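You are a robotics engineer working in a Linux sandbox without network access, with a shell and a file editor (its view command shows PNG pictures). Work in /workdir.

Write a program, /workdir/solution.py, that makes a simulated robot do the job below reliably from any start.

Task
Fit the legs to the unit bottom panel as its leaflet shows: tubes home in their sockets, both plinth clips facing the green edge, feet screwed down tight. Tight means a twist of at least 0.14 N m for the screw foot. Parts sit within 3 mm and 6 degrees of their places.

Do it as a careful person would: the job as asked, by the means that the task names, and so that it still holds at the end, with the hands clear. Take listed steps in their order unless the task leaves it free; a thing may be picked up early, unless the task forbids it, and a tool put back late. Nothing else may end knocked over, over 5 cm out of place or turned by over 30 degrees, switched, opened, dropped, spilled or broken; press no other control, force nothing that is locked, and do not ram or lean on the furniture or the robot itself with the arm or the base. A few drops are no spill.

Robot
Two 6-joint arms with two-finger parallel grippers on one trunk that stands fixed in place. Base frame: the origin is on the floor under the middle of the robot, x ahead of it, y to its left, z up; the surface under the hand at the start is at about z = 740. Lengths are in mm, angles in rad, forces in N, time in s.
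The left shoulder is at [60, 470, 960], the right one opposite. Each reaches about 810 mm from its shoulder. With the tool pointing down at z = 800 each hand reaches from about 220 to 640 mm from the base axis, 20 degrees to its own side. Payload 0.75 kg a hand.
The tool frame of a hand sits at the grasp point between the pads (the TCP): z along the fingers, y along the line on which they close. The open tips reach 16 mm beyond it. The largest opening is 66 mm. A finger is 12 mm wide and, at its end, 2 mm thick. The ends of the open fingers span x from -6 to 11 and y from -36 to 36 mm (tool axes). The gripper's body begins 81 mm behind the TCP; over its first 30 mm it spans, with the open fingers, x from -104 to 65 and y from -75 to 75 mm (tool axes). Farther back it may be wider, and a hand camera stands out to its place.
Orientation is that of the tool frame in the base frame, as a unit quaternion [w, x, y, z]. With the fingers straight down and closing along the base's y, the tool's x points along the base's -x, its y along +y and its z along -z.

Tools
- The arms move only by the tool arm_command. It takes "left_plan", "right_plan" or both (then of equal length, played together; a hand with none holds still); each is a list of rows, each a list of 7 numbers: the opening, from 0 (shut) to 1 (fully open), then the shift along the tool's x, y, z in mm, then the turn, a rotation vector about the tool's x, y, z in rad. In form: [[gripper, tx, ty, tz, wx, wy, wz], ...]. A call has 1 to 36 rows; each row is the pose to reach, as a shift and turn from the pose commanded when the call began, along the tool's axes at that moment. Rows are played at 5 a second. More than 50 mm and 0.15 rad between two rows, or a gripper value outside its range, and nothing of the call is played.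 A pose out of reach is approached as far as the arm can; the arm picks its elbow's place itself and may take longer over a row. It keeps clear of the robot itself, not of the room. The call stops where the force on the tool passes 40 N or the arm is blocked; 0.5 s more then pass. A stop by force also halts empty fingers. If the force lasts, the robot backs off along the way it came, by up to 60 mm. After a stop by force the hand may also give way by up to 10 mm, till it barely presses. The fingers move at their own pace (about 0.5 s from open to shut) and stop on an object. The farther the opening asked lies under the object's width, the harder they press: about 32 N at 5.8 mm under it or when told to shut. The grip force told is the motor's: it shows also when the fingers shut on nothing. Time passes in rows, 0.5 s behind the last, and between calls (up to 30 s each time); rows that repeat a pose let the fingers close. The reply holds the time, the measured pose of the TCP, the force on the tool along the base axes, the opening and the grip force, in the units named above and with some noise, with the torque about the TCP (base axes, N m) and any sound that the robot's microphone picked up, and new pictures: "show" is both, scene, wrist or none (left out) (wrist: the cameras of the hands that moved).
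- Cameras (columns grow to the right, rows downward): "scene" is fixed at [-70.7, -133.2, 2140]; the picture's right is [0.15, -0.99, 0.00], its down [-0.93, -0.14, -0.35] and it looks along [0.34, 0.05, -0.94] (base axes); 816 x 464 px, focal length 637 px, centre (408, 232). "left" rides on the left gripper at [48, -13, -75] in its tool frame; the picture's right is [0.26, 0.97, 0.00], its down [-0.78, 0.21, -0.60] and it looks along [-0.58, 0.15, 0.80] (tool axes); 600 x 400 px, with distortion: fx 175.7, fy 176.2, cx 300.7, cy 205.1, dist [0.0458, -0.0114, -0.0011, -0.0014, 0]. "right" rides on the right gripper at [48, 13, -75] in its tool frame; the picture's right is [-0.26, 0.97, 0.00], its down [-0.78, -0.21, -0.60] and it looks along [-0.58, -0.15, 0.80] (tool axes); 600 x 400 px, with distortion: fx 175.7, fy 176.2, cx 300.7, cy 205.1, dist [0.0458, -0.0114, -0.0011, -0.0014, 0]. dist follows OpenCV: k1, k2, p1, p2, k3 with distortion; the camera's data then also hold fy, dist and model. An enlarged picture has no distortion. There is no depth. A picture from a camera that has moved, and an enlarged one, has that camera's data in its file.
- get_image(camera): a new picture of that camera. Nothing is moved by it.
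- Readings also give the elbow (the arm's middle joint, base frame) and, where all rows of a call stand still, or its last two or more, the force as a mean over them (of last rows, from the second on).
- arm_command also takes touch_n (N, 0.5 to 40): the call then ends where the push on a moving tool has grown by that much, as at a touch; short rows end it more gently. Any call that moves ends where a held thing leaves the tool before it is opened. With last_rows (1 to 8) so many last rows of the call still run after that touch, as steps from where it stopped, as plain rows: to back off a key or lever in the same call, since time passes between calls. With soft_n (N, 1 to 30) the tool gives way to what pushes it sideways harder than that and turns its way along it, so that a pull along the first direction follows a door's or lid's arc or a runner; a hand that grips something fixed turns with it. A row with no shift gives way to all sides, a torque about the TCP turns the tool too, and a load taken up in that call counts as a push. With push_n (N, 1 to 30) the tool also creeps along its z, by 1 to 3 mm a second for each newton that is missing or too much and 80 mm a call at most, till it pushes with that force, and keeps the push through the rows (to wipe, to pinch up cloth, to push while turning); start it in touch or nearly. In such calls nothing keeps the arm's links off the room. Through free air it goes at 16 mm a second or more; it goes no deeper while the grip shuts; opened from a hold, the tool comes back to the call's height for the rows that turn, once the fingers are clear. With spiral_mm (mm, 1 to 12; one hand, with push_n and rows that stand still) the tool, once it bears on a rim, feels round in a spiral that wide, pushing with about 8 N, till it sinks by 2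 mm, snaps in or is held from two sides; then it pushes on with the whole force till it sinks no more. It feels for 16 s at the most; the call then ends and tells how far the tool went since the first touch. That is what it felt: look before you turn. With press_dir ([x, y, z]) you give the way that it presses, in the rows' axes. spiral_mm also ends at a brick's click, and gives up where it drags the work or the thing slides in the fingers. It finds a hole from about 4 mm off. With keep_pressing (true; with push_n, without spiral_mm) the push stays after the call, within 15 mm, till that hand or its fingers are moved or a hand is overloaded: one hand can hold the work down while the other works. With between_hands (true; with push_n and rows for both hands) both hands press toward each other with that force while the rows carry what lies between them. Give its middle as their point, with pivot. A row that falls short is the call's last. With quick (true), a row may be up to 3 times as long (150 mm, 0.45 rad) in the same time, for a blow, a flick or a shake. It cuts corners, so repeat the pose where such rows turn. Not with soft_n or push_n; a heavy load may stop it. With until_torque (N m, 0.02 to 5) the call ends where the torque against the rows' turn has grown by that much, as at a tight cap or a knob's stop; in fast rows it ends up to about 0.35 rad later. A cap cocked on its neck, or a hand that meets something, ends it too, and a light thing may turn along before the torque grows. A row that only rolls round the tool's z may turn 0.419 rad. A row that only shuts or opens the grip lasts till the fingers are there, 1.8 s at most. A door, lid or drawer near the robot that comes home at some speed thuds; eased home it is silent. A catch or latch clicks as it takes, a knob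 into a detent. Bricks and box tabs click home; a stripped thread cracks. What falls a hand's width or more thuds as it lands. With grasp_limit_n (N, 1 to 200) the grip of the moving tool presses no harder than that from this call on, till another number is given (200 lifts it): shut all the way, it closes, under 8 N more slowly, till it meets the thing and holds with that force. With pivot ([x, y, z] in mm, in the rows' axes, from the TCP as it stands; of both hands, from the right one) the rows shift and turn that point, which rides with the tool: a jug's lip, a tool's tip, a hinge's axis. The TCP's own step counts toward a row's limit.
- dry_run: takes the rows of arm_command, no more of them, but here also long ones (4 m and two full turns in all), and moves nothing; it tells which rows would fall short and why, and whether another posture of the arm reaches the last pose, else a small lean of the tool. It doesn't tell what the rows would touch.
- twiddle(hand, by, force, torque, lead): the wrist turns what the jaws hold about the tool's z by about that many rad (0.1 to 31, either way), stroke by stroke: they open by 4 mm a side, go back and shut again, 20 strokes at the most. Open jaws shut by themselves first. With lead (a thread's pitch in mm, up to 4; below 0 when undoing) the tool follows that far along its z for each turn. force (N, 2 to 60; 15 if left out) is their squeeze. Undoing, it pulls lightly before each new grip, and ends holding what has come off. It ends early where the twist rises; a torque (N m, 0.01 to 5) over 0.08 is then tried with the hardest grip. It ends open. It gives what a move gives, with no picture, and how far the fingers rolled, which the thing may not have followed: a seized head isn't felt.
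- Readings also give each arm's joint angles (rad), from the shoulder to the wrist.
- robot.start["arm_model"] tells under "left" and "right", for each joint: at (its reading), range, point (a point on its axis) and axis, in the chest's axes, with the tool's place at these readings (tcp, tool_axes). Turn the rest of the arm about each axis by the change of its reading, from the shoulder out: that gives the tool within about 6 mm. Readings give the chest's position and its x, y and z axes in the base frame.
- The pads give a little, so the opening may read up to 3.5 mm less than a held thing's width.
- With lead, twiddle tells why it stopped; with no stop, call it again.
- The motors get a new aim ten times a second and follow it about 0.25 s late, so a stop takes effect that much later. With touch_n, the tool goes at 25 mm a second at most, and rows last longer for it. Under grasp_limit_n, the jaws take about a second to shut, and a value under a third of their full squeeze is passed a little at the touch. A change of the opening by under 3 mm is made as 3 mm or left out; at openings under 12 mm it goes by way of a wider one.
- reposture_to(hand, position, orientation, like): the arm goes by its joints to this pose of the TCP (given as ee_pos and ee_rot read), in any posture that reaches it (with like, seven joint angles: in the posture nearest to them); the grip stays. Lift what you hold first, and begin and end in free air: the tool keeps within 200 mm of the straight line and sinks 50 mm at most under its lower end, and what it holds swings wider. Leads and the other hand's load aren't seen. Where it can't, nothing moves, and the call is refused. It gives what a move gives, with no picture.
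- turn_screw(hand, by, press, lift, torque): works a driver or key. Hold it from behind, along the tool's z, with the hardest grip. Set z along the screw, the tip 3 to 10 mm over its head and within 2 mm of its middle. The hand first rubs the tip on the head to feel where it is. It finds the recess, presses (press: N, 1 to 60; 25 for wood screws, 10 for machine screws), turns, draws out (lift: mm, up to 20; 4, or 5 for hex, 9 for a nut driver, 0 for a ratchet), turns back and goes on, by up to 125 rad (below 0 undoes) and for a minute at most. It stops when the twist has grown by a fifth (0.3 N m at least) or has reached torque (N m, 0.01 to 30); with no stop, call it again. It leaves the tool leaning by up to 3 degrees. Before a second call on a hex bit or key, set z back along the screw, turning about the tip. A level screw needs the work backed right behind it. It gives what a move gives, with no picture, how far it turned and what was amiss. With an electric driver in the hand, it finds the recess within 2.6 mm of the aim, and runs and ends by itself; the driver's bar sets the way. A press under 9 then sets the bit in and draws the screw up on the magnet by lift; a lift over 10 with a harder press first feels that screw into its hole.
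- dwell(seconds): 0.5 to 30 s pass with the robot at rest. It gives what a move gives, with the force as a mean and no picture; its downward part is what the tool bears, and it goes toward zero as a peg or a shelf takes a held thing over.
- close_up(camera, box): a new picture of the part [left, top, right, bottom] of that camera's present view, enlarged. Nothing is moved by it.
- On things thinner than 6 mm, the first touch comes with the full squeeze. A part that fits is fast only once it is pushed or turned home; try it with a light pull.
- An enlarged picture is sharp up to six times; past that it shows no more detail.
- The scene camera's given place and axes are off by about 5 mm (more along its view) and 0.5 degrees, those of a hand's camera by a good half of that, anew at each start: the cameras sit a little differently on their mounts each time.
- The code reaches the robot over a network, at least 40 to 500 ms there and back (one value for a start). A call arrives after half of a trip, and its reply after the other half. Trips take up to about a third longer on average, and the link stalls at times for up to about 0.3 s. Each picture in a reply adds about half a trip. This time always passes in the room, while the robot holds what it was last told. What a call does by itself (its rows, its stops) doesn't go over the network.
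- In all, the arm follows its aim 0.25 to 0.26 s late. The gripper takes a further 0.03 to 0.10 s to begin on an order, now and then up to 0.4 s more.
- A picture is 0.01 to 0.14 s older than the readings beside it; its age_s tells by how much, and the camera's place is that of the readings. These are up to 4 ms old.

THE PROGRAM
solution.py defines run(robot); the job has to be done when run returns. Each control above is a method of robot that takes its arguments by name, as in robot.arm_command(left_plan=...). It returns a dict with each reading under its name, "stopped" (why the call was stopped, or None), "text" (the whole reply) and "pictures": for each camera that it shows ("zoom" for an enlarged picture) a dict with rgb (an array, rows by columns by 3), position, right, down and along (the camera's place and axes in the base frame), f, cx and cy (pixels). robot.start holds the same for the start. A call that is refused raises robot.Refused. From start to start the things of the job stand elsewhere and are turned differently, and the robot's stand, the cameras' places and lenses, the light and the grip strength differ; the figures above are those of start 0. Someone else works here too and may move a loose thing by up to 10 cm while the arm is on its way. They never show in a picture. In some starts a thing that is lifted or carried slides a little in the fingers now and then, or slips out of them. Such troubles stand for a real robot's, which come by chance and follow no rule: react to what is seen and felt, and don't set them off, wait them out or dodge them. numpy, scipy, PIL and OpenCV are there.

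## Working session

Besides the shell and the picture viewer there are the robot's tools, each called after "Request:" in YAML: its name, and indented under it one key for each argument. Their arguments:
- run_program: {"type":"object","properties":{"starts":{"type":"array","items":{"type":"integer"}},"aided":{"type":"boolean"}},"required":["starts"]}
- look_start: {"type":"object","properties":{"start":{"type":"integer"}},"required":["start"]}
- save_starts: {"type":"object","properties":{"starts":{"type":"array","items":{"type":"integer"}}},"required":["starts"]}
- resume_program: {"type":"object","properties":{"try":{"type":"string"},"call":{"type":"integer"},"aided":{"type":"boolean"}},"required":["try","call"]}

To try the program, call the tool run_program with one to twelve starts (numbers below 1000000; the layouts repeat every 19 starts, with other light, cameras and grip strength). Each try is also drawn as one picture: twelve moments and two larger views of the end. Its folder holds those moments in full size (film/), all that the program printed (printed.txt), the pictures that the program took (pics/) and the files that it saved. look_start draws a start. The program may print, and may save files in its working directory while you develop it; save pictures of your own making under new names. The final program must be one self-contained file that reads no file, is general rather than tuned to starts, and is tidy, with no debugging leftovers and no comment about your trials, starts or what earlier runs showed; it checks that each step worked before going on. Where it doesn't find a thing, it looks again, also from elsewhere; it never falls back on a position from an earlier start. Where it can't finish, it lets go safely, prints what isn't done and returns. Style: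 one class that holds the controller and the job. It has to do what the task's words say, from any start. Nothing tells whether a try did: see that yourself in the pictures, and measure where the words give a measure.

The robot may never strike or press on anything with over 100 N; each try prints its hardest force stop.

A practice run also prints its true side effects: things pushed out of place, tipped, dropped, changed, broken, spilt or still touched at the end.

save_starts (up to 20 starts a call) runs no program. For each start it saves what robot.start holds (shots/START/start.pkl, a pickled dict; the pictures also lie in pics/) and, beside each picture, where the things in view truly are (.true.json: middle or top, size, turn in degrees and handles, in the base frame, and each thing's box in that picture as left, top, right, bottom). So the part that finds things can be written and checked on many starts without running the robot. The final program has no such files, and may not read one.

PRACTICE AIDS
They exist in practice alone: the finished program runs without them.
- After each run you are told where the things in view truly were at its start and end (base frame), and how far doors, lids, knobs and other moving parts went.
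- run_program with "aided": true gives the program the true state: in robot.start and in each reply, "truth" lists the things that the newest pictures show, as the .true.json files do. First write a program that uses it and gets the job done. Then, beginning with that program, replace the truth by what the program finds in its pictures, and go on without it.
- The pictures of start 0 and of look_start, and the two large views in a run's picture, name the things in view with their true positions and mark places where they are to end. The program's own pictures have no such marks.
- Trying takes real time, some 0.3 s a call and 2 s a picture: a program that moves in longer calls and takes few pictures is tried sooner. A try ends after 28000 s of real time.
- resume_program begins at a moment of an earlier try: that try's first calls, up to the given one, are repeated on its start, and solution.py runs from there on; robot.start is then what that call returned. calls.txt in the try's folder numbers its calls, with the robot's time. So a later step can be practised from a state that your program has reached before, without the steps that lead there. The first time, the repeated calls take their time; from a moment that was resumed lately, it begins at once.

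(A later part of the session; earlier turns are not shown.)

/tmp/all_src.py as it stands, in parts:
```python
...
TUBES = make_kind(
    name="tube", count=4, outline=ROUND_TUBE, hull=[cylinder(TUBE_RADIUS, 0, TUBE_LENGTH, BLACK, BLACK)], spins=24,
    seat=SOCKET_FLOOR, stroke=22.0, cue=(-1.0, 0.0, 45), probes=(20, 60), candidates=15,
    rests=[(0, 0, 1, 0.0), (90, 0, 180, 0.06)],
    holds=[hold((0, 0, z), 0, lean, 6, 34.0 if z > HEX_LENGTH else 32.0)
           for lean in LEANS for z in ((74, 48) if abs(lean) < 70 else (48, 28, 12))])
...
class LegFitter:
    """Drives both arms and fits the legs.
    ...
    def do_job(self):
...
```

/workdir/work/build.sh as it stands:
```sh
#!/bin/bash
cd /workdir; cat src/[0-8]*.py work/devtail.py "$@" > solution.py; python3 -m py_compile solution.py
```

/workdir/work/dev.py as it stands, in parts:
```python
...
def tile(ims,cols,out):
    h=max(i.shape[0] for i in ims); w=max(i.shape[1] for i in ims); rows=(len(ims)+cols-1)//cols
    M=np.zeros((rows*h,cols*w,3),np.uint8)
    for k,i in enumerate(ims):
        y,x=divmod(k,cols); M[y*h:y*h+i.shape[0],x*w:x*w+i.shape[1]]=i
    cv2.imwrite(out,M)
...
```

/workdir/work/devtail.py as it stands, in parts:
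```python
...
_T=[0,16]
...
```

Request:
run_program:
  starts: [43,46,50,58,59,60,61,63,64,66,67,68]

```text
start 43: the program ran to its end; ended at 745 s after 480 calls; force stops 0; side effects: none; picture: runs/030_start43/film.png
truly, at the start (base frame, mm): unit bottom panel middle [354.0, 45.0, 773.0], turned -90.0 degrees; leg tube middle [228.0, 424.0, 797.0], turned -163.0 degrees; leg tube middle [586.0, 298.0, 757.0], turned -93.0 degrees; leg tube middle [291.0, 419.0, 797.0], turned 118.0 degrees; leg tube middle [420.0, 270.0, 797.0], turned -90.0 degrees; plinth clip middle [260.0, 313.0, 765.0], turned 8.0 degrees; plinth clip middle [399.0, 417.0, 765.0], turned -16.0 degrees; screw foot middle [482.0, -214.0, 771.0], turned -166.0 degrees; screw foot middle [250.0, -316.0, 772.0], turned -95.0 degrees; screw foot middle [285.0, -180.0, 773.0], turned 58.0 degrees; screw foot middle [399.0, -362.0, 771.0], turned -61.0 degrees; unit legs kit board middle [345.0, 45.0, 758.0], turned -90.0 degrees; unit legs leaflet middle [641.0, 58.0, 873.0], turned -88.0 degrees
truly, at the end (base frame, mm): unit bottom panel middle [354.0, 45.0, 773.0], turned -90.0 degrees; leg tube middle [280.0, 150.0, 823.0], turned -153.0 degrees; leg tube middle [430.0, -60.0, 823.0], turned -33.0 degrees; leg tube middle [430.0, 150.0, 823.0], turned 147.0 degrees; leg tube middle [280.0, -60.0, 823.0], turned -153.0 degrees; plinth clip middle [270.0, 150.0, 813.0], turned -91.0 degrees; plinth clip middle [270.0, -60.0, 813.0], turned -92.0 degrees; screw foot middle [430.0, 150.0, 867.0], turned 161.0 degrees; screw foot middle [430.0, -60.0, 867.0], turned 38.0 degrees; screw foot middle [280.0, -60.0, 867.0], turned 40.0 degrees; screw foot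 middle [280.0, 150.0, 867.0], turned 72.0 degrees; wax tin middle [430.0, 685.0, 749.0], turned -90.0 degrees; brown mailer right inner wall middle [303.0, 759.0, 741.0], turned to 0.0 degrees (shut 90.0, open 0.0); brown mailer right wall top middle [303.0, 792.0, 741.0], turned to 0.0 degrees (shut 90.0, open 0.0); yellow carton middle [465.0, 765.0, 749.0], turned -84.0 degrees; brown mailer right outer wall middle [303.0, 826.0, 741.0], turned to -0.0 degrees (shut 90.0, open 0.0)
truly, parts that move: brown mailer right inner wall turns from 90 (shut) to 0 (open) degrees: 0 at the start, 0 to 0 on the way, 0 at the end; brown mailer right wall top turns from 90 (shut) to 0 (open) degrees: 0 at the start, 0 to 0 on the way, 0 at the end; brown mailer right outer wall turns from 90 (shut) to 0 (open) degrees: -0 at the start, -0 to -0 on the way, -0 at the end; brown mailer right front ear turns from 90 (shut) to 0 (open) degrees: -0 at the start, -0 to -0 on the way, -0 at the end; brown mailer right back ear turns from 90 (shut) to 0 (open) degrees: 0 at the start, 0 to 0 on the way, 0 at the end

start 46: the program ran to its end; ended at 934 s after 529 calls; force stops 0; side effects: none; picture: runs/030_start46/film.png
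truly, at the start (base frame, mm): unit bottom panel middle [440.0, 6.0, 773.0], turned -89.0 degrees; leg tube middle [326.0, 392.0, 797.0], turned 166.0 degrees; leg tube middle [561.0, 375.0, 797.0], turned -64.0 degrees; leg tube middle [653.0, 325.0, 757.0], turned -83.0 degrees; leg tube middle [466.0, 376.0, 797.0], turned -15.0 degrees; plinth clip middle [306.0, 304.0, 765.0], turned 58.0 degrees; plinth clip middle [340.0, 215.0, 765.0], turned -68.0 degrees; screw foot middle [549.0, -225.0, 771.0], turned -173.0 degrees; screw foot middle [436.0, -372.0, 771.0], turned 50.0 degrees; screw foot middle [534.0, -341.0, 771.0], turned 165.0 degrees; screw foot middle [299.0, -330.0, 771.0], turned 74.0 degrees; unit legs kit board middle [430.0, 6.0, 758.0], turned -89.0 degrees
truly, at the end (base frame, mm): unit bottom panel middle [440.0, 5.0, 773.0], turned -90.0 degrees; leg tube middle [365.0, 110.0, 823.0], turned 147.0 degrees; leg tube middle [366.0, -100.0, 823.0], turned -33.0 degrees; leg tube middle [516.0, -99.0, 823.0], turned 28.0 degrees; leg tube middle [515.0, 111.0, 823.0], turned 28.0 degrees; plinth clip middle [356.0, -100.0, 813.0], turned -91.0 degrees; plinth clip middle [354.0, 110.0, 813.0], turned -91.0 degrees; screw foot middle [516.0, -99.0, 867.0], turned -146.0 degrees; screw foot middle [515.0, 111.0, 867.0], turned 3.0 degrees; screw foot middle [365.0, 110.0, 867.0], turned -91.0 degrees; screw foot middle [366.0, -100.0, 867.0], turned 71.0 degrees; brown mailer right inner wall middle [403.0, 709.0, 741.0], turned to 0.0 degrees (shut 90.0, open 0.0); wax tin middle [530.0, 635.0, 749.0], turned -90.0 degrees; brown mailer right front ear middle [317.0, 785.0, 741.0], turned to -0.0 degrees (shut 90.0, open 0.0); brown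 mailer right outer wall middle [403.0, 776.0, 741.0], turned to -0.0 degrees (shut 90.0, open 0.0); yellow carton middle [565.0, 715.0, 749.0], turned -84.0 degrees
truly, parts that move: brown mailer right inner wall turns from 90 (shut) to 0 (open) degrees: 0 at the start, 0 to 0 on the way, 0 at the end; brown mailer right wall top turns from 90 (shut) to 0 (open) degrees: 0 at the start, 0 to 0 on the way, 0 at the end; brown mailer right front ear turns from 90 (shut) to 0 (open) degrees: -0 at the start, -0 to -0 on the way, -0 at the end; brown mailer right outer wall turns from 90 (shut) to 0 (open) degrees: -0 at the start, -0 to -0 on the way, -0 at the end; brown mailer right back ear turns from 90 (shut) to 0 (open) degrees: 0 at the start, 0 to 0 on the way, 0 at the end; brown mailer right lid wing turns from 90 (shut) to 0 (open) degrees: 0 at the start, 0 to 0 on the way, 0 at the end

start 50: the program ran to its end; ended at 1144 s after 566 calls; force stops 0; side effects: none; picture: runs/030_start50/film.png
truly, at the start (base frame, mm): unit bottom panel middle [404.0, -55.0, 773.0], turned -90.0 degrees; leg tube middle [531.0, 291.0, 797.0], turned 161.0 degrees; leg tube middle [286.0, 151.0, 797.0], turned 50.0 degrees; leg tube middle [616.0, 233.0, 757.0], turned -72.0 degrees; leg tube middle [301.0, 236.0, 797.0], turned -36.0 degrees; plinth clip middle [263.0, 340.0, 765.0], turned 123.0 degrees; plinth clip middle [451.0, 350.0, 765.0], turned -101.0 degrees; screw foot middle [335.0, -280.0, 773.0], turned -90.0 degrees; screw foot middle [349.0, -411.0, 772.0], turned 159.0 degrees; screw foot middle [435.0, -280.0, 773.0], turned -90.0 degrees; screw foot middle [534.0, -345.0, 771.0], turned 163.0 degrees; unit legs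 kit board middle [395.0, -55.0, 758.0], turned -90.0 degrees; unit legs leaflet middle [696.0, -2.0, 873.0], turned -87.0 degrees
truly, at the end (base frame, mm): unit bottom panel middle [404.0, -55.0, 773.0], turned -90.0 degrees; leg tube middle [480.0, -160.0, 823.0], turned 87.0 degrees; leg tube middle [480.0, 50.0, 823.0], turned -32.0 degrees; leg tube middle [330.0, -160.0, 823.0], turned -33.0 degrees; leg tube middle [330.0, 50.0, 823.0], turned -33.0 degrees; plinth clip middle [320.0, 50.0, 813.0], turned -90.0 degrees; plinth clip middle [321.0, -160.0, 813.0], turned -89.0 degrees; screw foot middle [330.0, -160.0, 867.0], turned -47.0 degrees; screw foot middle [330.0, 50.0, 867.0], turned -54.0 degrees; screw foot middle [480.0, -160.0, 867.0], turned -93.0 degrees; screw foot middle [480.0, 50.0, 867.0], turned 130.0 degrees; brown mailer right inner wall middle [353.0, 659.0, 741.0], turned to 0.0 degrees (shut 90.0, open 0.0); brown mailer right wall top middle [353.0, 692.0, 741.0], turned to 0.0 degrees (shut 90.0, open 0.0); wax tin middle [480.0, 585.0, 749.0], turned -90.0 degrees; brown mailer right front ear middle [267.0, 735.0, 741.0], turned to -0.0 degrees (shut 90.0, open 0.0); brown mailer right outer wall middle [353.0, 726.0, 741.0], turned to -0.0 degrees (shut 90.0, open 0.0)
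truly, parts that move: brown mailer right inner wall turns from 90 (shut) to 0 (open) degrees: 0 at the start, 0 to 0 on the way, 0 at the end; brown mailer right wall top turns from 90 (shut) to 0 (open) degrees: 0 at the start, 0 to 0 on the way, 0 at the end; brown mailer right front ear turns from 90 (shut) to 0 (open) degrees: -0 at the start, -0 to -0 on the way, -0 at the end; brown mailer right outer wall turns from 90 (shut) to 0 (open) degrees: -0 at the start, -0 to -0 on the way, -0 at the end; brown mailer right lid wing turns from 90 (shut) to 0 (open) degrees: 0 at the start, 0 to 0 on the way, 0 at the end

start 58: the program ran to its end; ended at 169 s after 76 calls; force stops 0; side effects: none; picture: runs/030_start58/film.png
truly, at the start (base frame, mm): unit bottom panel middle [404.0, 145.0, 773.0], turned -90.0 degrees; leg tube middle [305.0, 421.0, 797.0], turned -87.0 degrees; leg tube middle [521.0, 530.0, 797.0], turned -126.0 degrees; leg tube middle [250.0, 385.0, 797.0], turned -99.0 degrees; leg tube middle [608.0, 464.0, 757.0], turned -88.0 degrees; plinth clip middle [348.0, 544.0, 765.0], turned -74.0 degrees; plinth clip middle [425.0, 515.0, 765.0], turned -69.0 degrees; screw foot middle [293.0, -246.0, 771.0], turned 113.0 degrees; screw foot middle [441.0, -249.0, 771.0], turned -174.0 degrees; screw foot middle [261.0, -77.0, 771.0], turned 11.0 degrees; screw foot middle [525.0, -118.0, 771.0], turned -78.0 degrees; unit legs kit board middle [395.0, 145.0, 758.0], turned -90.0 degrees; unit legs leaflet middle [664.0, 178.0, 873.0], turned -92.0 degrees
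truly, at the end (base frame, mm): unit bottom panel middle [404.0, 145.0, 773.0], turned -90.0 degrees; leg tube middle [305.0, 421.0, 797.0], turned -87.0 degrees; leg tube middle [521.0, 530.0, 797.0], turned -126.0 degrees; leg tube middle [250.0, 385.0, 797.0], turned -99.0 degrees; leg tube middle [404.0, 181.0, 784.0], turned 110.0 degrees; plinth clip middle [348.0, 544.0, 765.0], turned -74.0 degrees; plinth clip middle [425.0, 515.0, 765.0], turned -69.0 degrees; screw foot middle [293.0, -246.0, 771.0], turned 113.0 degrees; screw foot middle [441.0, -249.0, 771.0], turned -174.0 degrees; screw foot middle [261.0, -77.0, 771.0], turned 11.0 degrees; screw foot middle [525.0, -118.0, 771.0], turned -78.0 degrees
Stopping: the hand does not get to its place
Not done: the tube at socket 4
Not done: the tube at socket 2
Not done: the tube at socket 3
Not done: the tube at socket 1
Not done: the clip at socket 2
Not done: the clip at socket 1
Not done: the foot at socket 3
Not done: the foot at socket 1
Not done: the foot at socket 4
Not done: the foot at socket 2

start 59: the program ran to its end; ended at 807 s after 491 calls; force stops 0; side effects: none; picture: runs/030_start59/film.png
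truly, at the start (base frame, mm): unit bottom panel middle [423.0, 142.0, 773.0], turned -90.0 degrees; leg tube middle [357.0, 519.0, 797.0], turned -168.0 degrees; leg tube middle [402.0, 367.0, 797.0], turned -90.0 degrees; leg tube middle [539.0, 461.0, 797.0], turned -37.0 degrees; leg tube middle [487.0, 367.0, 797.0], turned -90.0 degrees; plinth clip middle [519.0, 537.0, 765.0], turned 42.0 degrees; plinth clip middle [324.0, 451.0, 765.0], turned -171.0 degrees; screw foot middle [389.0, -268.0, 771.0], turned 9.0 degrees; screw foot middle [309.0, -129.0, 772.0], turned -63.0 degrees; screw foot middle [507.0, -175.0, 771.0], turned 112.0 degrees; screw foot middle [310.0, -257.0, 771.0], turned 103.0 degrees; unit legs kit board middle [413.0, 142.0, 758.0], turned -90.0 degrees
truly, at the end (base frame, mm): unit bottom panel middle [423.0, 142.0, 773.0], turned -90.0 degrees; leg tube middle [348.0, 246.0, 823.0], turned 147.0 degrees; leg tube middle [498.0, 247.0, 823.0], turned -93.0 degrees; leg tube middle [499.0, 37.0, 823.0], turned -33.0 degrees; leg tube middle [349.0, 36.0, 823.0], turned -93.0 degrees; plinth clip middle [340.0, 36.0, 813.0], turned -89.0 degrees; plinth clip middle [339.0, 246.0, 813.0], turned -89.0 degrees; screw foot middle [348.0, 246.0, 867.0], turned -82.0 degrees; screw foot middle [498.0, 247.0, 867.0], turned -65.0 degrees; screw foot middle [349.0, 36.0, 867.0], turned 155.0 degrees; screw foot middle [499.0, 37.0, 867.0], turned -169.0 degrees
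truly, parts that move: brown mailer right inner wall turns from 90 (shut) to 0 (open) degrees: 0 at the start, 0 to 0 on the way, 0 at the end; brown mailer right back ear turns from 90 (shut) to 0 (open) degrees: 0 at the start, 0 to 0 on the way, 0 at the end

start 60: the program ran to its end; ended at 1041 s after 550 calls; force stops 0; side effects: none; picture: runs/030_start60/film.png
truly, at the start (base frame, mm): unit bottom panel middle [430.0, -5.0, 773.0], turned -91.0 degrees; leg tube middle [293.0, 369.0, 797.0], turned 106.0 degrees; leg tube middle [413.0, 220.0, 797.0], turned -91.0 degrees; leg tube middle [550.0, 374.0, 797.0], turned 132.0 degrees; leg tube middle [356.0, 291.0, 797.0], turned -138.0 degrees; plinth clip middle [371.0, 391.0, 765.0], turned 99.0 degrees; plinth clip middle [287.0, 197.0, 765.0], turned 74.0 degrees; screw foot middle [320.0, -401.0, 771.0], turned -82.0 degrees; screw foot middle [533.0, -232.0, 771.0], turned -110.0 degrees; screw foot middle [392.0, -362.0, 772.0], turned 100.0 degrees; screw foot middle [528.0, -362.0, 771.0], turned -113.0 degrees; unit legs kit board middle [421.0, -5.0, 758.0], turned -91.0 degrees
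truly, at the end (base frame, mm): unit bottom panel middle [430.0, -5.0, 773.0], turned -91.0 degrees; leg tube middle [357.0, 100.0, 823.0], turned 87.0 degrees; leg tube middle [355.0, -109.0, 823.0], turned 27.0 degrees; leg tube middle [507.0, 99.0, 823.0], turned -93.0 degrees; plinth clip middle [345.0, -109.0, 813.0], turned -90.0 degrees; plinth clip middle [347.0, 101.0, 813.0], turned -91.0 degrees; screw foot middle [357.0, 100.0, 867.0], turned -115.0 degrees; screw foot middle [355.0, -109.0, 867.0], turned 98.0 degrees; screw foot middle [507.0, 99.0, 867.0], turned -161.0 degrees; brown mailer right inner wall middle [403.0, 709.0, 741.0], turned to 0.0 degrees (shut 90.0, open 0.0); brown mailer right wall top middle [403.0, 742.0, 741.0], turned to 0.0 degrees (shut 90.0, open 0.0); wax tin middle [530.0, 635.0, 749.0], turned -90.0 degrees; brown mailer right front ear middle [317.0, 785.0, 741.0], turned to -0.0 degrees (shut 90.0, open 0.0); brown mailer right outer wall middle [403.0, 776.0, 741.0], turned to -0.0 degrees (shut 90.0, open 0.0); yellow carton middle [565.0, 715.0, 749.0], turned -84.0 degrees
truly, parts that move: brown mailer right inner wall turns from 90 (shut) to 0 (open) degrees: 0 at the start, 0 to 0 on the way, 0 at the end; brown mailer right wall top turns from 90 (shut) to 0 (open) degrees: 0 at the start, 0 to 0 on the way, 0 at the end; brown mailer right front ear turns from 90 (shut) to 0 (open) degrees: -0 at the start, -0 to -0 on the way, -0 at the end; brown mailer right outer wall turns from 90 (shut) to 0 (open) degrees: -0 at the start, -0 to -0 on the way, -0 at the end; brown mailer right back ear turns from 90 (shut) to 0 (open) degrees: 0 at the start, 0 to 0 on the way, 0 at the end

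start 61: the program ran to its end; ended at 769 s after 490 calls; force stops 0; side effects: none; picture: runs/030_start61/film.png
truly, at the start (base frame, mm): unit bottom panel middle [380.0, 24.0, 773.0], turned 87.0 degrees; leg tube middle [437.0, 221.0, 797.0], turned 93.0 degrees; leg tube middle [511.0, 246.0, 797.0], turned -120.0 degrees; leg tube middle [522.0, 362.0, 797.0], turned 76.0 degrees; leg tube middle [249.0, 375.0, 797.0], turned 128.0 degrees; plinth clip middle [428.0, 430.0, 765.0], turned 141.0 degrees; plinth clip middle [295.0, 305.0, 765.0], turned -74.0 degrees; screw foot middle [316.0, -172.0, 773.0], turned -91.0 degrees; screw foot middle [302.0, -315.0, 771.0], turned -108.0 degrees; screw foot middle [500.0, -254.0, 771.0], turned -115.0 degrees; screw foot middle [390.0, -305.0, 772.0], turned -177.0 degrees; unit legs kit board middle [380.0, 52.0, 758.0], turned -91.0 degrees
truly, at the end (base frame, mm): unit bottom panel middle [379.0, 27.0, 773.0], turned 86.0 degrees; leg tube middle [460.0, 127.0, 823.0], turned 84.0 degrees; leg tube middle [296.0, -73.0, 823.0], turned -97.0 degrees; leg tube middle [446.0, -83.0, 823.0], turned 84.0 degrees; leg tube middle [310.0, 137.0, 823.0], turned 143.0 degrees; plinth clip middle [470.0, 126.0, 813.0], turned 86.0 degrees; plinth clip middle [456.0, -83.0, 813.0], turned 88.0 degrees; screw foot middle [296.0, -73.0, 867.0], turned -99.0 degrees; screw foot middle [446.0, -83.0, 867.0], turned 7.0 degrees; screw foot middle [460.0, 127.0, 867.0], turned -151.0 degrees; screw foot middle [310.0, 137.0, 867.0], turned -33.0 degrees; wax tin middle [480.0, 685.0, 749.0], turned -90.0 degrees; brown mailer right inner wall middle [353.0, 759.0, 741.0], turned to 0.0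 degrees (shut 90.0, open 0.0); brown mailer right wall top middle [353.0, 792.0, 741.0], turned to 0.0 degrees (shut 90.0, open 0.0); brown mailer right outer wall middle [353.0, 826.0, 741.0], turned to -0.0 degrees (shut 90.0, open 0.0); brown mailer right front ear middle [267.0, 835.0, 741.0], turned to -0.0 degrees (shut 90.0, open 0.0)
truly, parts that move: brown mailer right inner wall turns from 90 (shut) to 0 (open) degrees: 0 at the start, 0 to 0 on the way, 0 at the end; brown mailer right wall top turns from 90 (shut) to 0 (open) degrees: 0 at the start, 0 to 0 on the way, 0 at the end; brown mailer right outer wall turns from 90 (shut) to 0 (open) degrees: -0 at the start, -0 to -0 on the way, -0 at the end; brown mailer right back ear turns from 90 (shut) to 0 (open) degrees: 0 at the start, 0 to 0 on the way, 0 at the end; brown mailer right front ear turns from 90 (shut) to 0 (open) degrees: -0 at the start, -0 to -0 on the way, -0 at the end

start 63: the program ran to its end; ended at 1247 s after 598 calls; force stops 0; side effects: none; picture: runs/030_start63/film.png
truly, at the start (base frame, mm): unit bottom panel middle [498.0, 26.0, 773.0], turned -90.0 degrees; leg tube middle [562.0, 251.0, 797.0], turned -117.0 degrees; leg tube middle [616.0, 332.0, 797.0], turned 82.0 degrees; leg tube middle [440.0, 407.0, 797.0], turned 162.0 degrees; leg tube middle [343.0, 404.0, 797.0], turned -102.0 degrees; plinth clip middle [354.0, 336.0, 765.0], turned -149.0 degrees; plinth clip middle [384.0, 246.0, 765.0], turned -90.0 degrees; screw foot middle [594.0, -269.0, 771.0], turned 121.0 degrees; screw foot middle [443.0, -378.0, 771.0], turned 5.0 degrees; screw foot middle [594.0, -183.0, 771.0], turned 90.0 degrees; screw foot middle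 [355.0, -345.0, 771.0], turned -12.0 degrees; unit legs kit board middle [489.0, 26.0, 758.0], turned -90.0 degrees
truly, at the end (base frame, mm): unit bottom panel middle [498.0, 26.0, 773.0], turned -90.0 degrees; leg tube middle [423.0, -79.0, 823.0], turned 146.0 degrees; leg tube middle [574.0, 131.0, 823.0], turned 88.0 degrees; leg tube middle [573.0, -79.0, 823.0], turned 147.0 degrees; leg tube middle [424.0, 131.0, 823.0], turned -94.0 degrees; plinth clip middle [414.0, 131.0, 813.0], turned -88.0 degrees; plinth clip middle [414.0, -79.0, 813.0], turned -91.0 degrees; screw foot middle [573.0, -79.0, 867.0], turned 164.0 degrees; screw foot middle [424.0, 131.0, 867.0], turned -27.0 degrees; screw foot middle [423.0, -79.0, 867.0], turned 87.0 degrees; screw foot middle [574.0, 131.0, 867.0], turned -85.0 degrees; brown mailer right inner wall middle [453.0, 759.0, 741.0], turned to 0.0 degrees (shut 90.0, open 0.0); wax tin middle [580.0, 685.0, 749.0], turned -90.0 degrees
truly, parts that move: brown mailer right inner wall turns from 90 (shut) to 0 (open) degrees: 0 at the start, 0 to 0 on the way, 0 at the end; brown mailer right wall top turns from 90 (shut) to 0 (open) degrees: 0 at the start, 0 to 0 on the way, 0 at the end; brown mailer right front ear turns from 90 (shut) to 0 (open) degrees: -0 at the start, -0 to -0 on the way, -0 at the end; brown mailer right back ear turns from 90 (shut) to 0 (open) degrees: 0 at the start, 0 to 0 on the way, 0 at the end

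start 64: the program ran to its end; ended at 1166 s after 437 calls; force stops 0; side effects: none; picture: runs/030_start64/film.png
truly, at the start (base frame, mm): unit bottom panel middle [492.0, 32.0, 773.0], turned -91.0 degrees; leg tube middle [544.0, 429.0, 797.0], turned 92.0 degrees; leg tube middle [714.0, 309.0, 757.0], turned 91.0 degrees; leg tube middle [714.0, 364.0, 757.0], turned 79.0 degrees; leg tube middle [563.0, 255.0, 797.0], turned -91.0 degrees; plinth clip middle [375.0, 437.0, 765.0], turned 37.0 degrees; plinth clip middle [356.0, 272.0, 765.0], turned 31.0 degrees; screw foot middle [611.0, -252.0, 771.0], turned -45.0 degrees; screw foot middle [385.0, -324.0, 772.0], turned -33.0 degrees; screw foot middle [517.0, -194.0, 773.0], turned -91.0 degrees; screw foot middle [536.0, -334.0, 771.0], turned -102.0 degrees; unit legs kit board middle [483.0, 32.0, 758.0], turned -91.0 degrees
truly, at the end (base frame, mm): unit bottom panel middle [492.0, 32.0, 773.0], turned -91.0 degrees; leg tube middle [570.0, 135.0, 823.0], turned 88.0 degrees; leg tube middle [769.0, 245.0, 757.0], turned -99.0 degrees; leg tube middle [565.0, -75.0, 823.0], turned -151.0 degrees; leg tube middle [415.0, -71.0, 823.0], turned -91.0 degrees; plinth clip middle [375.0, 437.0, 765.0], turned 37.0 degrees; plinth clip middle [356.0, 272.0, 765.0], turned 31.0 degrees; screw foot middle [611.0, -252.0, 771.0], turned -45.0 degrees; screw foot middle [385.0, -324.0, 772.0], turned -33.0 degrees; screw foot middle [517.0, -194.0, 773.0], turned -91.0 degrees; screw foot middle [536.0, -334.0, 771.0], turned -102.0 degrees; brown mailer right inner wall middle [453.0, 759.0, 741.0], turned to 0.0 degrees (shut 90.0, open 0.0); brown mailer right wall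 top middle [453.0, 792.0, 741.0], turned to 0.0 degrees (shut 90.0, open 0.0); wax tin middle [580.0, 685.0, 749.0], turned -90.0 degrees
truly, parts that move: brown mailer right inner wall turns from 90 (shut) to 0 (open) degrees: 0 at the start, 0 to 0 on the way, 0 at the end; brown mailer right wall top turns from 90 (shut) to 0 (open) degrees: 0 at the start, 0 to 0 on the way, 0 at the end; brown mailer right front ear turns from 90 (shut) to 0 (open) degrees: -0 at the start, -0 to -0 on the way, -0 at the end; brown mailer right outer wall turns from 90 (shut) to 0 (open) degrees: -0 at the start, -0 to -0 on the way, -0 at the end; brown mailer right back ear turns from 90 (shut) to 0 (open) degrees: 0 at the start, 0 to 0 on the way, 0 at the end
Stopping: no tube can be taken
Not done: the tube at socket 1
Not done: the clip at socket 2
Not done: the clip at socket 1
Not done: the foot at socket 3
Not done: the foot at socket 1
Not done: the foot at socket 4
Not done: the foot at socket 2

start 66: the program ran to its end; ended at 1207 s after 613 calls; force stops 0; side effects: none; picture: runs/030_start66/film.png
truly, at the start (base frame, mm): unit bottom panel middle [490.0, 17.0, 773.0], turned -89.0 degrees; leg tube middle [363.0, 339.0, 797.0], turned -173.0 degrees; leg tube middle [587.0, 382.0, 797.0], turned -108.0 degrees; leg tube middle [450.0, 404.0, 797.0], turned -35.0 degrees; leg tube middle [699.0, 275.0, 757.0], turned -81.0 degrees; plinth clip middle [375.0, 425.0, 765.0], turned -9.0 degrees; plinth clip middle [342.0, 225.0, 765.0], turned 19.0 degrees; screw foot middle [378.0, -269.0, 771.0], turned 77.0 degrees; screw foot middle [610.0, -352.0, 771.0], turned 154.0 degrees; screw foot middle [490.0, -368.0, 771.0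], turned 90.0 degrees; screw foot middle [572.0, -261.0, 772.0], turned -117.0 degrees; unit legs kit board middle [481.0, 17.0, 758.0], turned -89.0 degrees; unit legs leaflet middle [775.0, -66.0, 873.0], turned -90.0 degrees
truly, at the end (base frame, mm): unit bottom panel middle [491.0, 17.0, 773.0], turned -89.0 degrees; leg tube middle [414.0, 121.0, 823.0], turned -152.0 degrees; leg tube middle [564.0, 124.0, 823.0], turned -92.0 degrees; leg tube middle [418.0, -89.0, 823.0], turned -32.0 degrees; leg tube middle [568.0, -86.0, 823.0], turned 28.0 degrees; plinth clip middle [405.0, 120.0, 813.0], turned -87.0 degrees; plinth clip middle [409.0, -90.0, 813.0], turned -88.0 degrees; screw foot middle [564.0, 124.0, 867.0], turned 3.0 degrees; screw foot middle [568.0, -86.0, 867.0], turned -133.0 degrees; screw foot middle [414.0, 121.0, 867.0], turned 58.0 degrees; screw foot middle [418.0, -89.0, 867.0], turned -108.0 degrees; brown mailer right inner wall middle [453.0, 759.0, 741.0], turned to 0.0 degrees (shut 90.0, open 0.0); brown mailer right wall top middle [453.0, 792.0, 741.0], turned to 0.0 degrees (shut 90.0, open 0.0); wax tin middle [580.0, 685.0, 749.0], turned -90.0 degrees; brown mailer right front ear middle [367.0, 835.0, 741.0], turned to -0.0 degrees (shut 90.0, open 0.0)
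truly, parts that move: brown mailer right inner wall turns from 90 (shut) to 0 (open) degrees: 0 at the start, 0 to 0 on the way, 0 at the end; brown mailer right wall top turns from 90 (shut) to 0 (open) degrees: 0 at the start, 0 to 0 on the way, 0 at the end; brown mailer right front ear turns from 90 (shut) to 0 (open) degrees: -0 at the start, -0 to -0 on the way, -0 at the end; brown mailer right outer wall turns from 90 (shut) to 0 (open) degrees: -0 at the start, -0 to -0 on the way, -0 at the end; brown mailer right back ear turns from 90 (shut) to 0 (open) degrees: 0 at the start, 0 to 0 on the way, 0 at the end

start 67: the program ran to its end; ended at 1086 s after 529 calls; force stops 0; side effects: none; picture: runs/030_start67/film.png
truly, at the start (base frame, mm): unit bottom panel middle [496.0, -43.0, 773.0], turned -91.0 degrees; leg tube middle [389.0, 252.0, 797.0], turned 13.0 degrees; leg tube middle [349.0, 166.0, 797.0], turned -85.0 degrees; leg tube middle [520.0, 334.0, 797.0], turned -35.0 degrees; leg tube middle [450.0, 357.0, 797.0], turned -89.0 degrees; plinth clip middle [382.0, 368.0, 765.0], turned -33.0 degrees; plinth clip middle [600.0, 317.0, 765.0], turned 160.0 degrees; screw foot middle [352.0, -403.0, 771.0], turned 179.0 degrees; screw foot middle [350.0, -270.0, 771.0], turned -108.0 degrees; screw foot middle [453.0, -437.0, 771.0], turned -161.0 degrees; screw foot middle [606.0, -358.0, 771.0], turned 63.0 degrees; unit legs kit board middle [487.0, -43.0, 758.0], turned -91.0 degrees; unit legs leaflet middle [775.0, -131.0, 873.0], turned -86.0 degrees
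truly, at the end (base frame, mm): unit bottom panel middle [496.0, -43.0, 773.0], turned -91.0 degrees; leg tube middle [424.0, 64.0, 823.0], turned 25.0 degrees; leg tube middle [569.0, -150.0, 823.0], turned -92.0 degrees; leg tube middle [575.0, 60.0, 823.0], turned -33.0 degrees; leg tube middle [419.0, -146.0, 823.0], turned -95.0 degrees; plinth clip middle [409.0, -146.0, 813.0], turned -90.0 degrees; plinth clip middle [415.0, 63.0, 813.0], turned -91.0 degrees; screw foot middle [419.0, -146.0, 867.0], turned 173.0 degrees; screw foot middle [569.0, -150.0, 867.0], turned -51.0 degrees; screw foot middle [575.0, 60.0, 867.0], turned 151.0 degrees; screw foot middle [424.0, 64.0, 867.0], turned 163.0 degrees; brown mailer right inner wall middle [453.0, 659.0, 741.0], turned to 0.0 degrees (shut 90.0, open 0.0); brown mailer right outer wall middle [453.0, 726.0, 741.0], turned to -0.0 degrees (shut 90.0, open 0.0); wax tin middle [580.0, 585.0, 749.0], turned -90.0 degrees; brown mailer front wall middle [366.0, 845.0, 741.0], turned to 0.0 degrees (shut 90.0, open 0.0); brown mailer right back ear middle [539.0, 735.0, 741.0], turned to 0.0 degrees (shut 90.0, open 0.0)
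truly, parts that move: brown mailer right inner wall turns from 90 (shut) to 0 (open) degrees: 0 at the start, 0 to 0 on the way, 0 at the end; brown mailer right front ear turns from 90 (shut) to 0 (open) degrees: -0 at the start, -0 to -0 on the way, -0 at the end; brown mailer right wall top turns from 90 (shut) to 0 (open) degrees: 0 at the start, 0 to 0 on the way, 0 at the end; brown mailer right outer wall turns from 90 (shut) to 0 (open) degrees: -0 at the start, -0 to -0 on the way, -0 at the end; brown mailer front wall turns from 90 (shut) to 0 (open) degrees: 0 at the start, 0 to 0 on the way, 0 at the end; brown mailer right back ear turns from 90 (shut) to 0 (open) degrees: 0 at the start, 0 to 0 on the way, 0 at the end

start 68: the program ran to its end; ended at 1179 s after 599 calls; force stops 0; side effects: none; picture: runs/030_start68/film.png
truly, at the start (base frame, mm): unit bottom panel middle [499.0, -35.0, 773.0], turned -91.0 degrees; leg tube middle [535.0, 326.0, 797.0], turned 102.0 degrees; leg tube middle [641.0, 289.0, 797.0], turned 65.0 degrees; leg tube middle [358.0, 365.0, 797.0], turned -64.0 degrees; leg tube middle [426.0, 372.0, 797.0], turned -116.0 degrees; plinth clip middle [365.0, 293.0, 765.0], turned -178.0 degrees; plinth clip middle [376.0, 175.0, 765.0], turned 22.0 degrees; screw foot middle [369.0, -276.0, 771.0], turned 68.0 degrees; screw foot middle [355.0, -362.0, 771.0], turned 58.0 degrees; screw foot middle [572.0, -247.0, 772.0], turned 8.0 degrees; screw foot middle [589.0, -410.0, 771.0], turned -120.0 degrees; unit legs kit board middle [490.0, -35.0, 758.0], turned -91.0 degrees
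truly, at the end (base frame, mm): unit bottom panel middle [499.0, -36.0, 773.0], turned -91.0 degrees; leg tube middle [573.0, -142.0, 823.0], turned 88.0 degrees; leg tube middle [427.0, 70.0, 823.0], turned 86.0 degrees; leg tube middle [577.0, 68.0, 823.0], turned -33.0 degrees; leg tube middle [423.0, -139.0, 823.0], turned -93.0 degrees; plinth clip middle [413.0, -140.0, 813.0], turned -90.0 degrees; plinth clip middle [417.0, 70.0, 813.0], turned -89.0 degrees; screw foot middle [423.0, -139.0, 867.0], turned 65.0 degrees; screw foot middle [427.0, 70.0, 867.0], turned 175.0 degrees; screw foot middle [573.0, -142.0, 867.0], turned 20.0 degrees; screw foot middle [577.0, 68.0, 867.0], turned -109.0 degrees; brown mailer right inner wall middle [453.0, 659.0, 741.0], turned to 0.0 degrees (shut 90.0, open 0.0); brown mailer right front ear middle [367.0, 735.0, 741.0], turned to -0.0 degrees (shut 90.0, open 0.0); brown mailer right outer wall middle [453.0, 726.0, 741.0], turned to -0.0 degrees (shut 90.0, open 0.0); wax tin middle [580.0, 585.0, 749.0], turned -90.0 degrees; brown mailer right back ear middle [538.0, 735.0, 741.0], turned to 0.0 degrees (shut 90.0, open 0.0)
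truly, parts that move: brown mailer right inner wall turns from 90 (shut) to 0 (open) degrees: 0 at the start, 0 to 0 on the way, 0 at the end; brown mailer right front ear turns from 90 (shut) to 0 (open) degrees: -0 at the start, -0 to -0 on the way, -0 at the end; brown mailer right wall top turns from 90 (shut) to 0 (open) degrees: 0 at the start, 0 to 0 on the way, 0 at the end; brown mailer right outer wall turns from 90 (shut) to 0 (open) degrees: -0 at the start, -0 to -0 on the way, -0 at the end; brown mailer right back ear turns from 90 (shut) to 0 (open) degrees: 0 at the start, 0 to 0 on the way, 0 at the end; brown mailer front wall turns from 90 (shut) to 0 (open) degrees: 0 at the start, 0 to 0 on the way, 0 at the end
```

```bash
cd /workdir
ls runs/030_start58; cut -c1-210 runs/030_start58/calls.txt | sed -n 28,80p
```

```text
calls.txt
film
film.png
pics
printed.txt
solution.py
28 74.5 s arm_command
29 76.1 s arm_command
30 77.3 s arm_command
31 77.5 s get_image
32 77.7 s close_up
33 84.3 s arm_command
34 86.3 s arm_command
35 86.5 s get_image
36 86.7 s close_up
37 88.7 s arm_command
38 89.7 s arm_command
39 91.6 s arm_command
40 93.3 s arm_command
41 93.5 s get_image
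42 93.7 s close_up
43 98.7 s arm_command
44 98.8 s get_image
45 99.0 s close_up
46 101.3 s arm_command
47 102.7 s arm_command
48 105.1 s arm_command
49 109.8 s arm_command
50 111.5 s arm_command
51 111.7 s get_image
52 117.5 s arm_command
53 117.7 s get_image
54 117.9 s close_up
55 119.9 s arm_command
56 121.2 s arm_command
57 122.5 s arm_command
58 125.6 s arm_command
59 130.3 s arm_command
60 132.2 s arm_command
61 132.3 s get_image
62 138.8 s arm_command
63 141.9 s arm_command
64 146.6 s arm_command
65 148.5 s arm_command
66 148.6 s get_image
67 151.4 s arm_command
68 151.6 s get_image
69 154.4 s arm_command
70 156.7 s arm_command
71 159.0 s arm_command
72 160.5 s arm_command
73 160.6 s get_image
74 163.4 s arm_command
75 165.4 s arm_command
76 169.3 s arm_command
```

View /workdir/runs/030_start58/film.png

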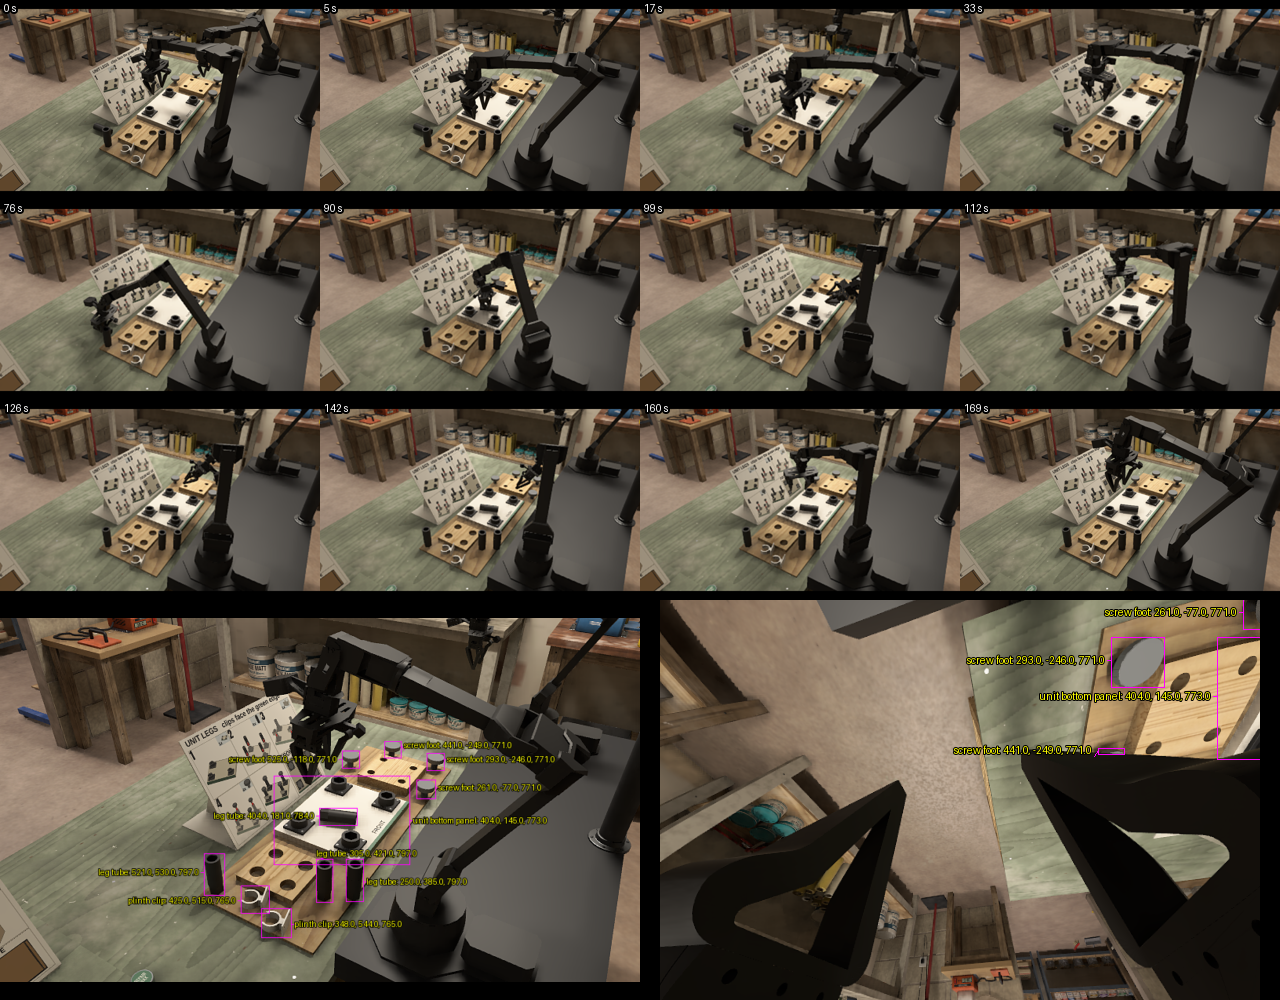

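View /workdir/runs/030_start64/film.png

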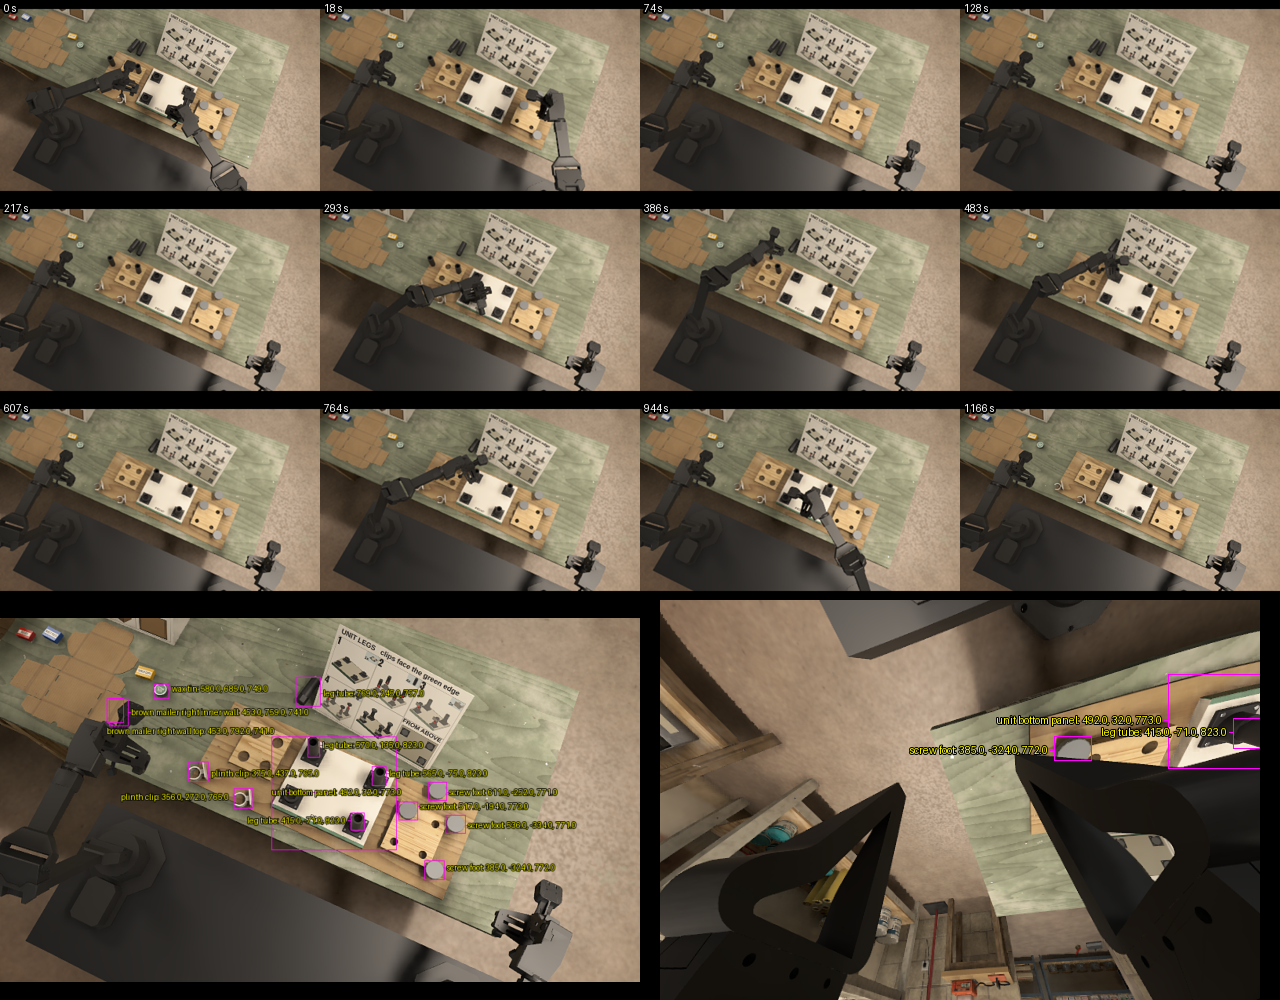

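View /workdir/runs/030_start60/film.png

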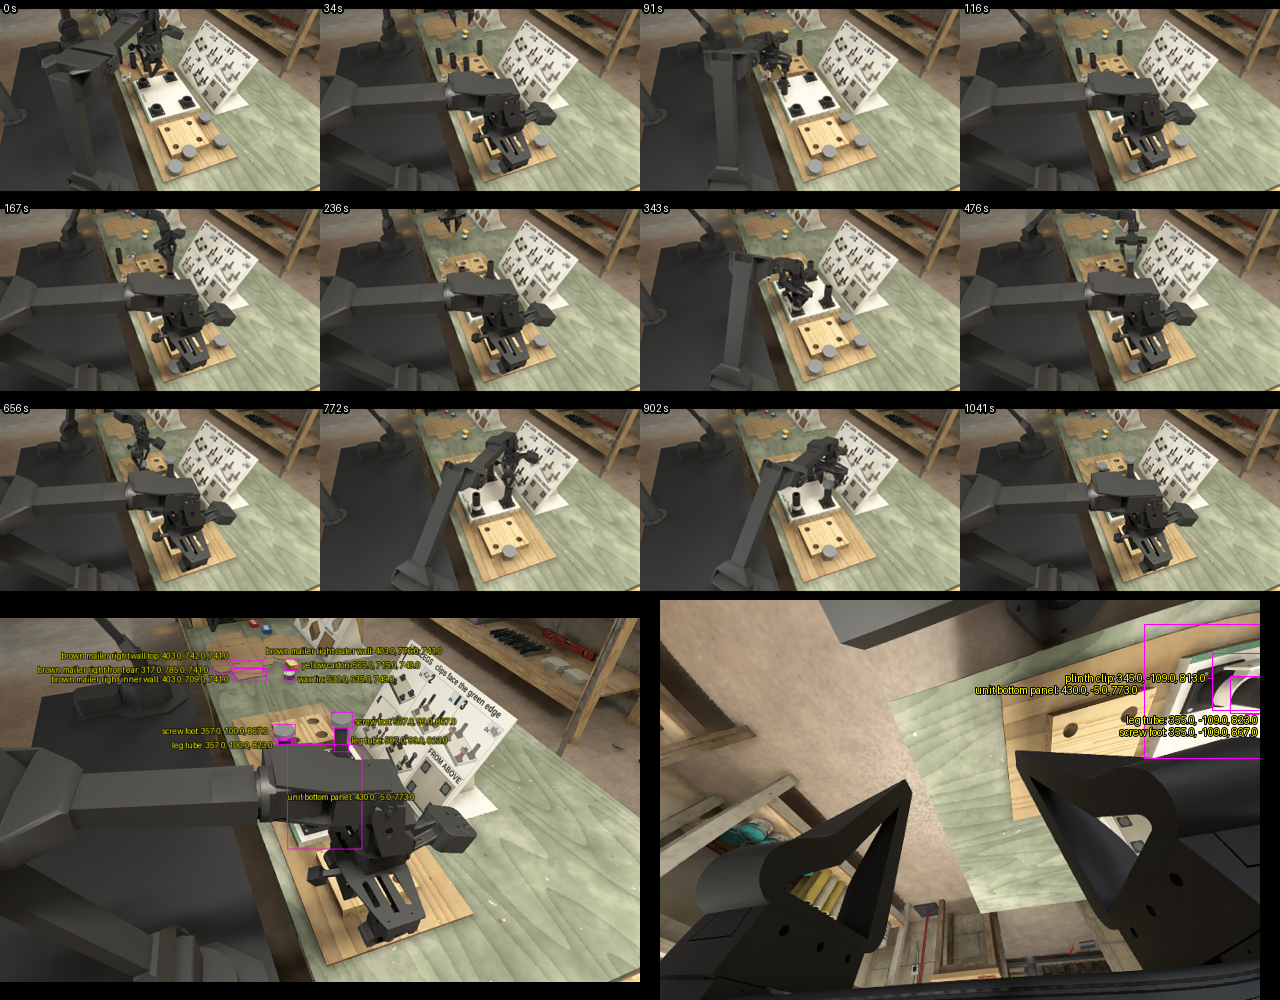

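```bash
cd /workdir && cat > work/x11.py <<'EOF'

_T[1]=7
def experiment(rb):
    J=LegFitter(rb); rb.job=J
    left=J.steps_left
    J.steps_left=lambda:[s for s in left() if s[0] is TUBES]
    J.do_job()
EOF
work/build.sh work/x11.py; ls runs/030_start60/pics | tail -12; cat > /tmp/v.py <<'EOF'
exec(open('/workdir/work/dev.py').read())
fs=sorted(glob.glob('/workdir/runs/030_start60/pics/*.png'))
ims=[cv2.resize(cv2.imread(f),(300,200)) for f in [f for f in fs if 'zoom' not in f][-12:]]
tile(ims,4,'/workdir/work/a.png')
EOF
python3 /tmp/v.py
```

```text
546_right.json
546_right.png
547_zoom.json
547_zoom.png
550_right.json
550_right.png
551_zoom.json
551_zoom.png
599_right.json
599_right.png
600_zoom.json
600_zoom.png
```

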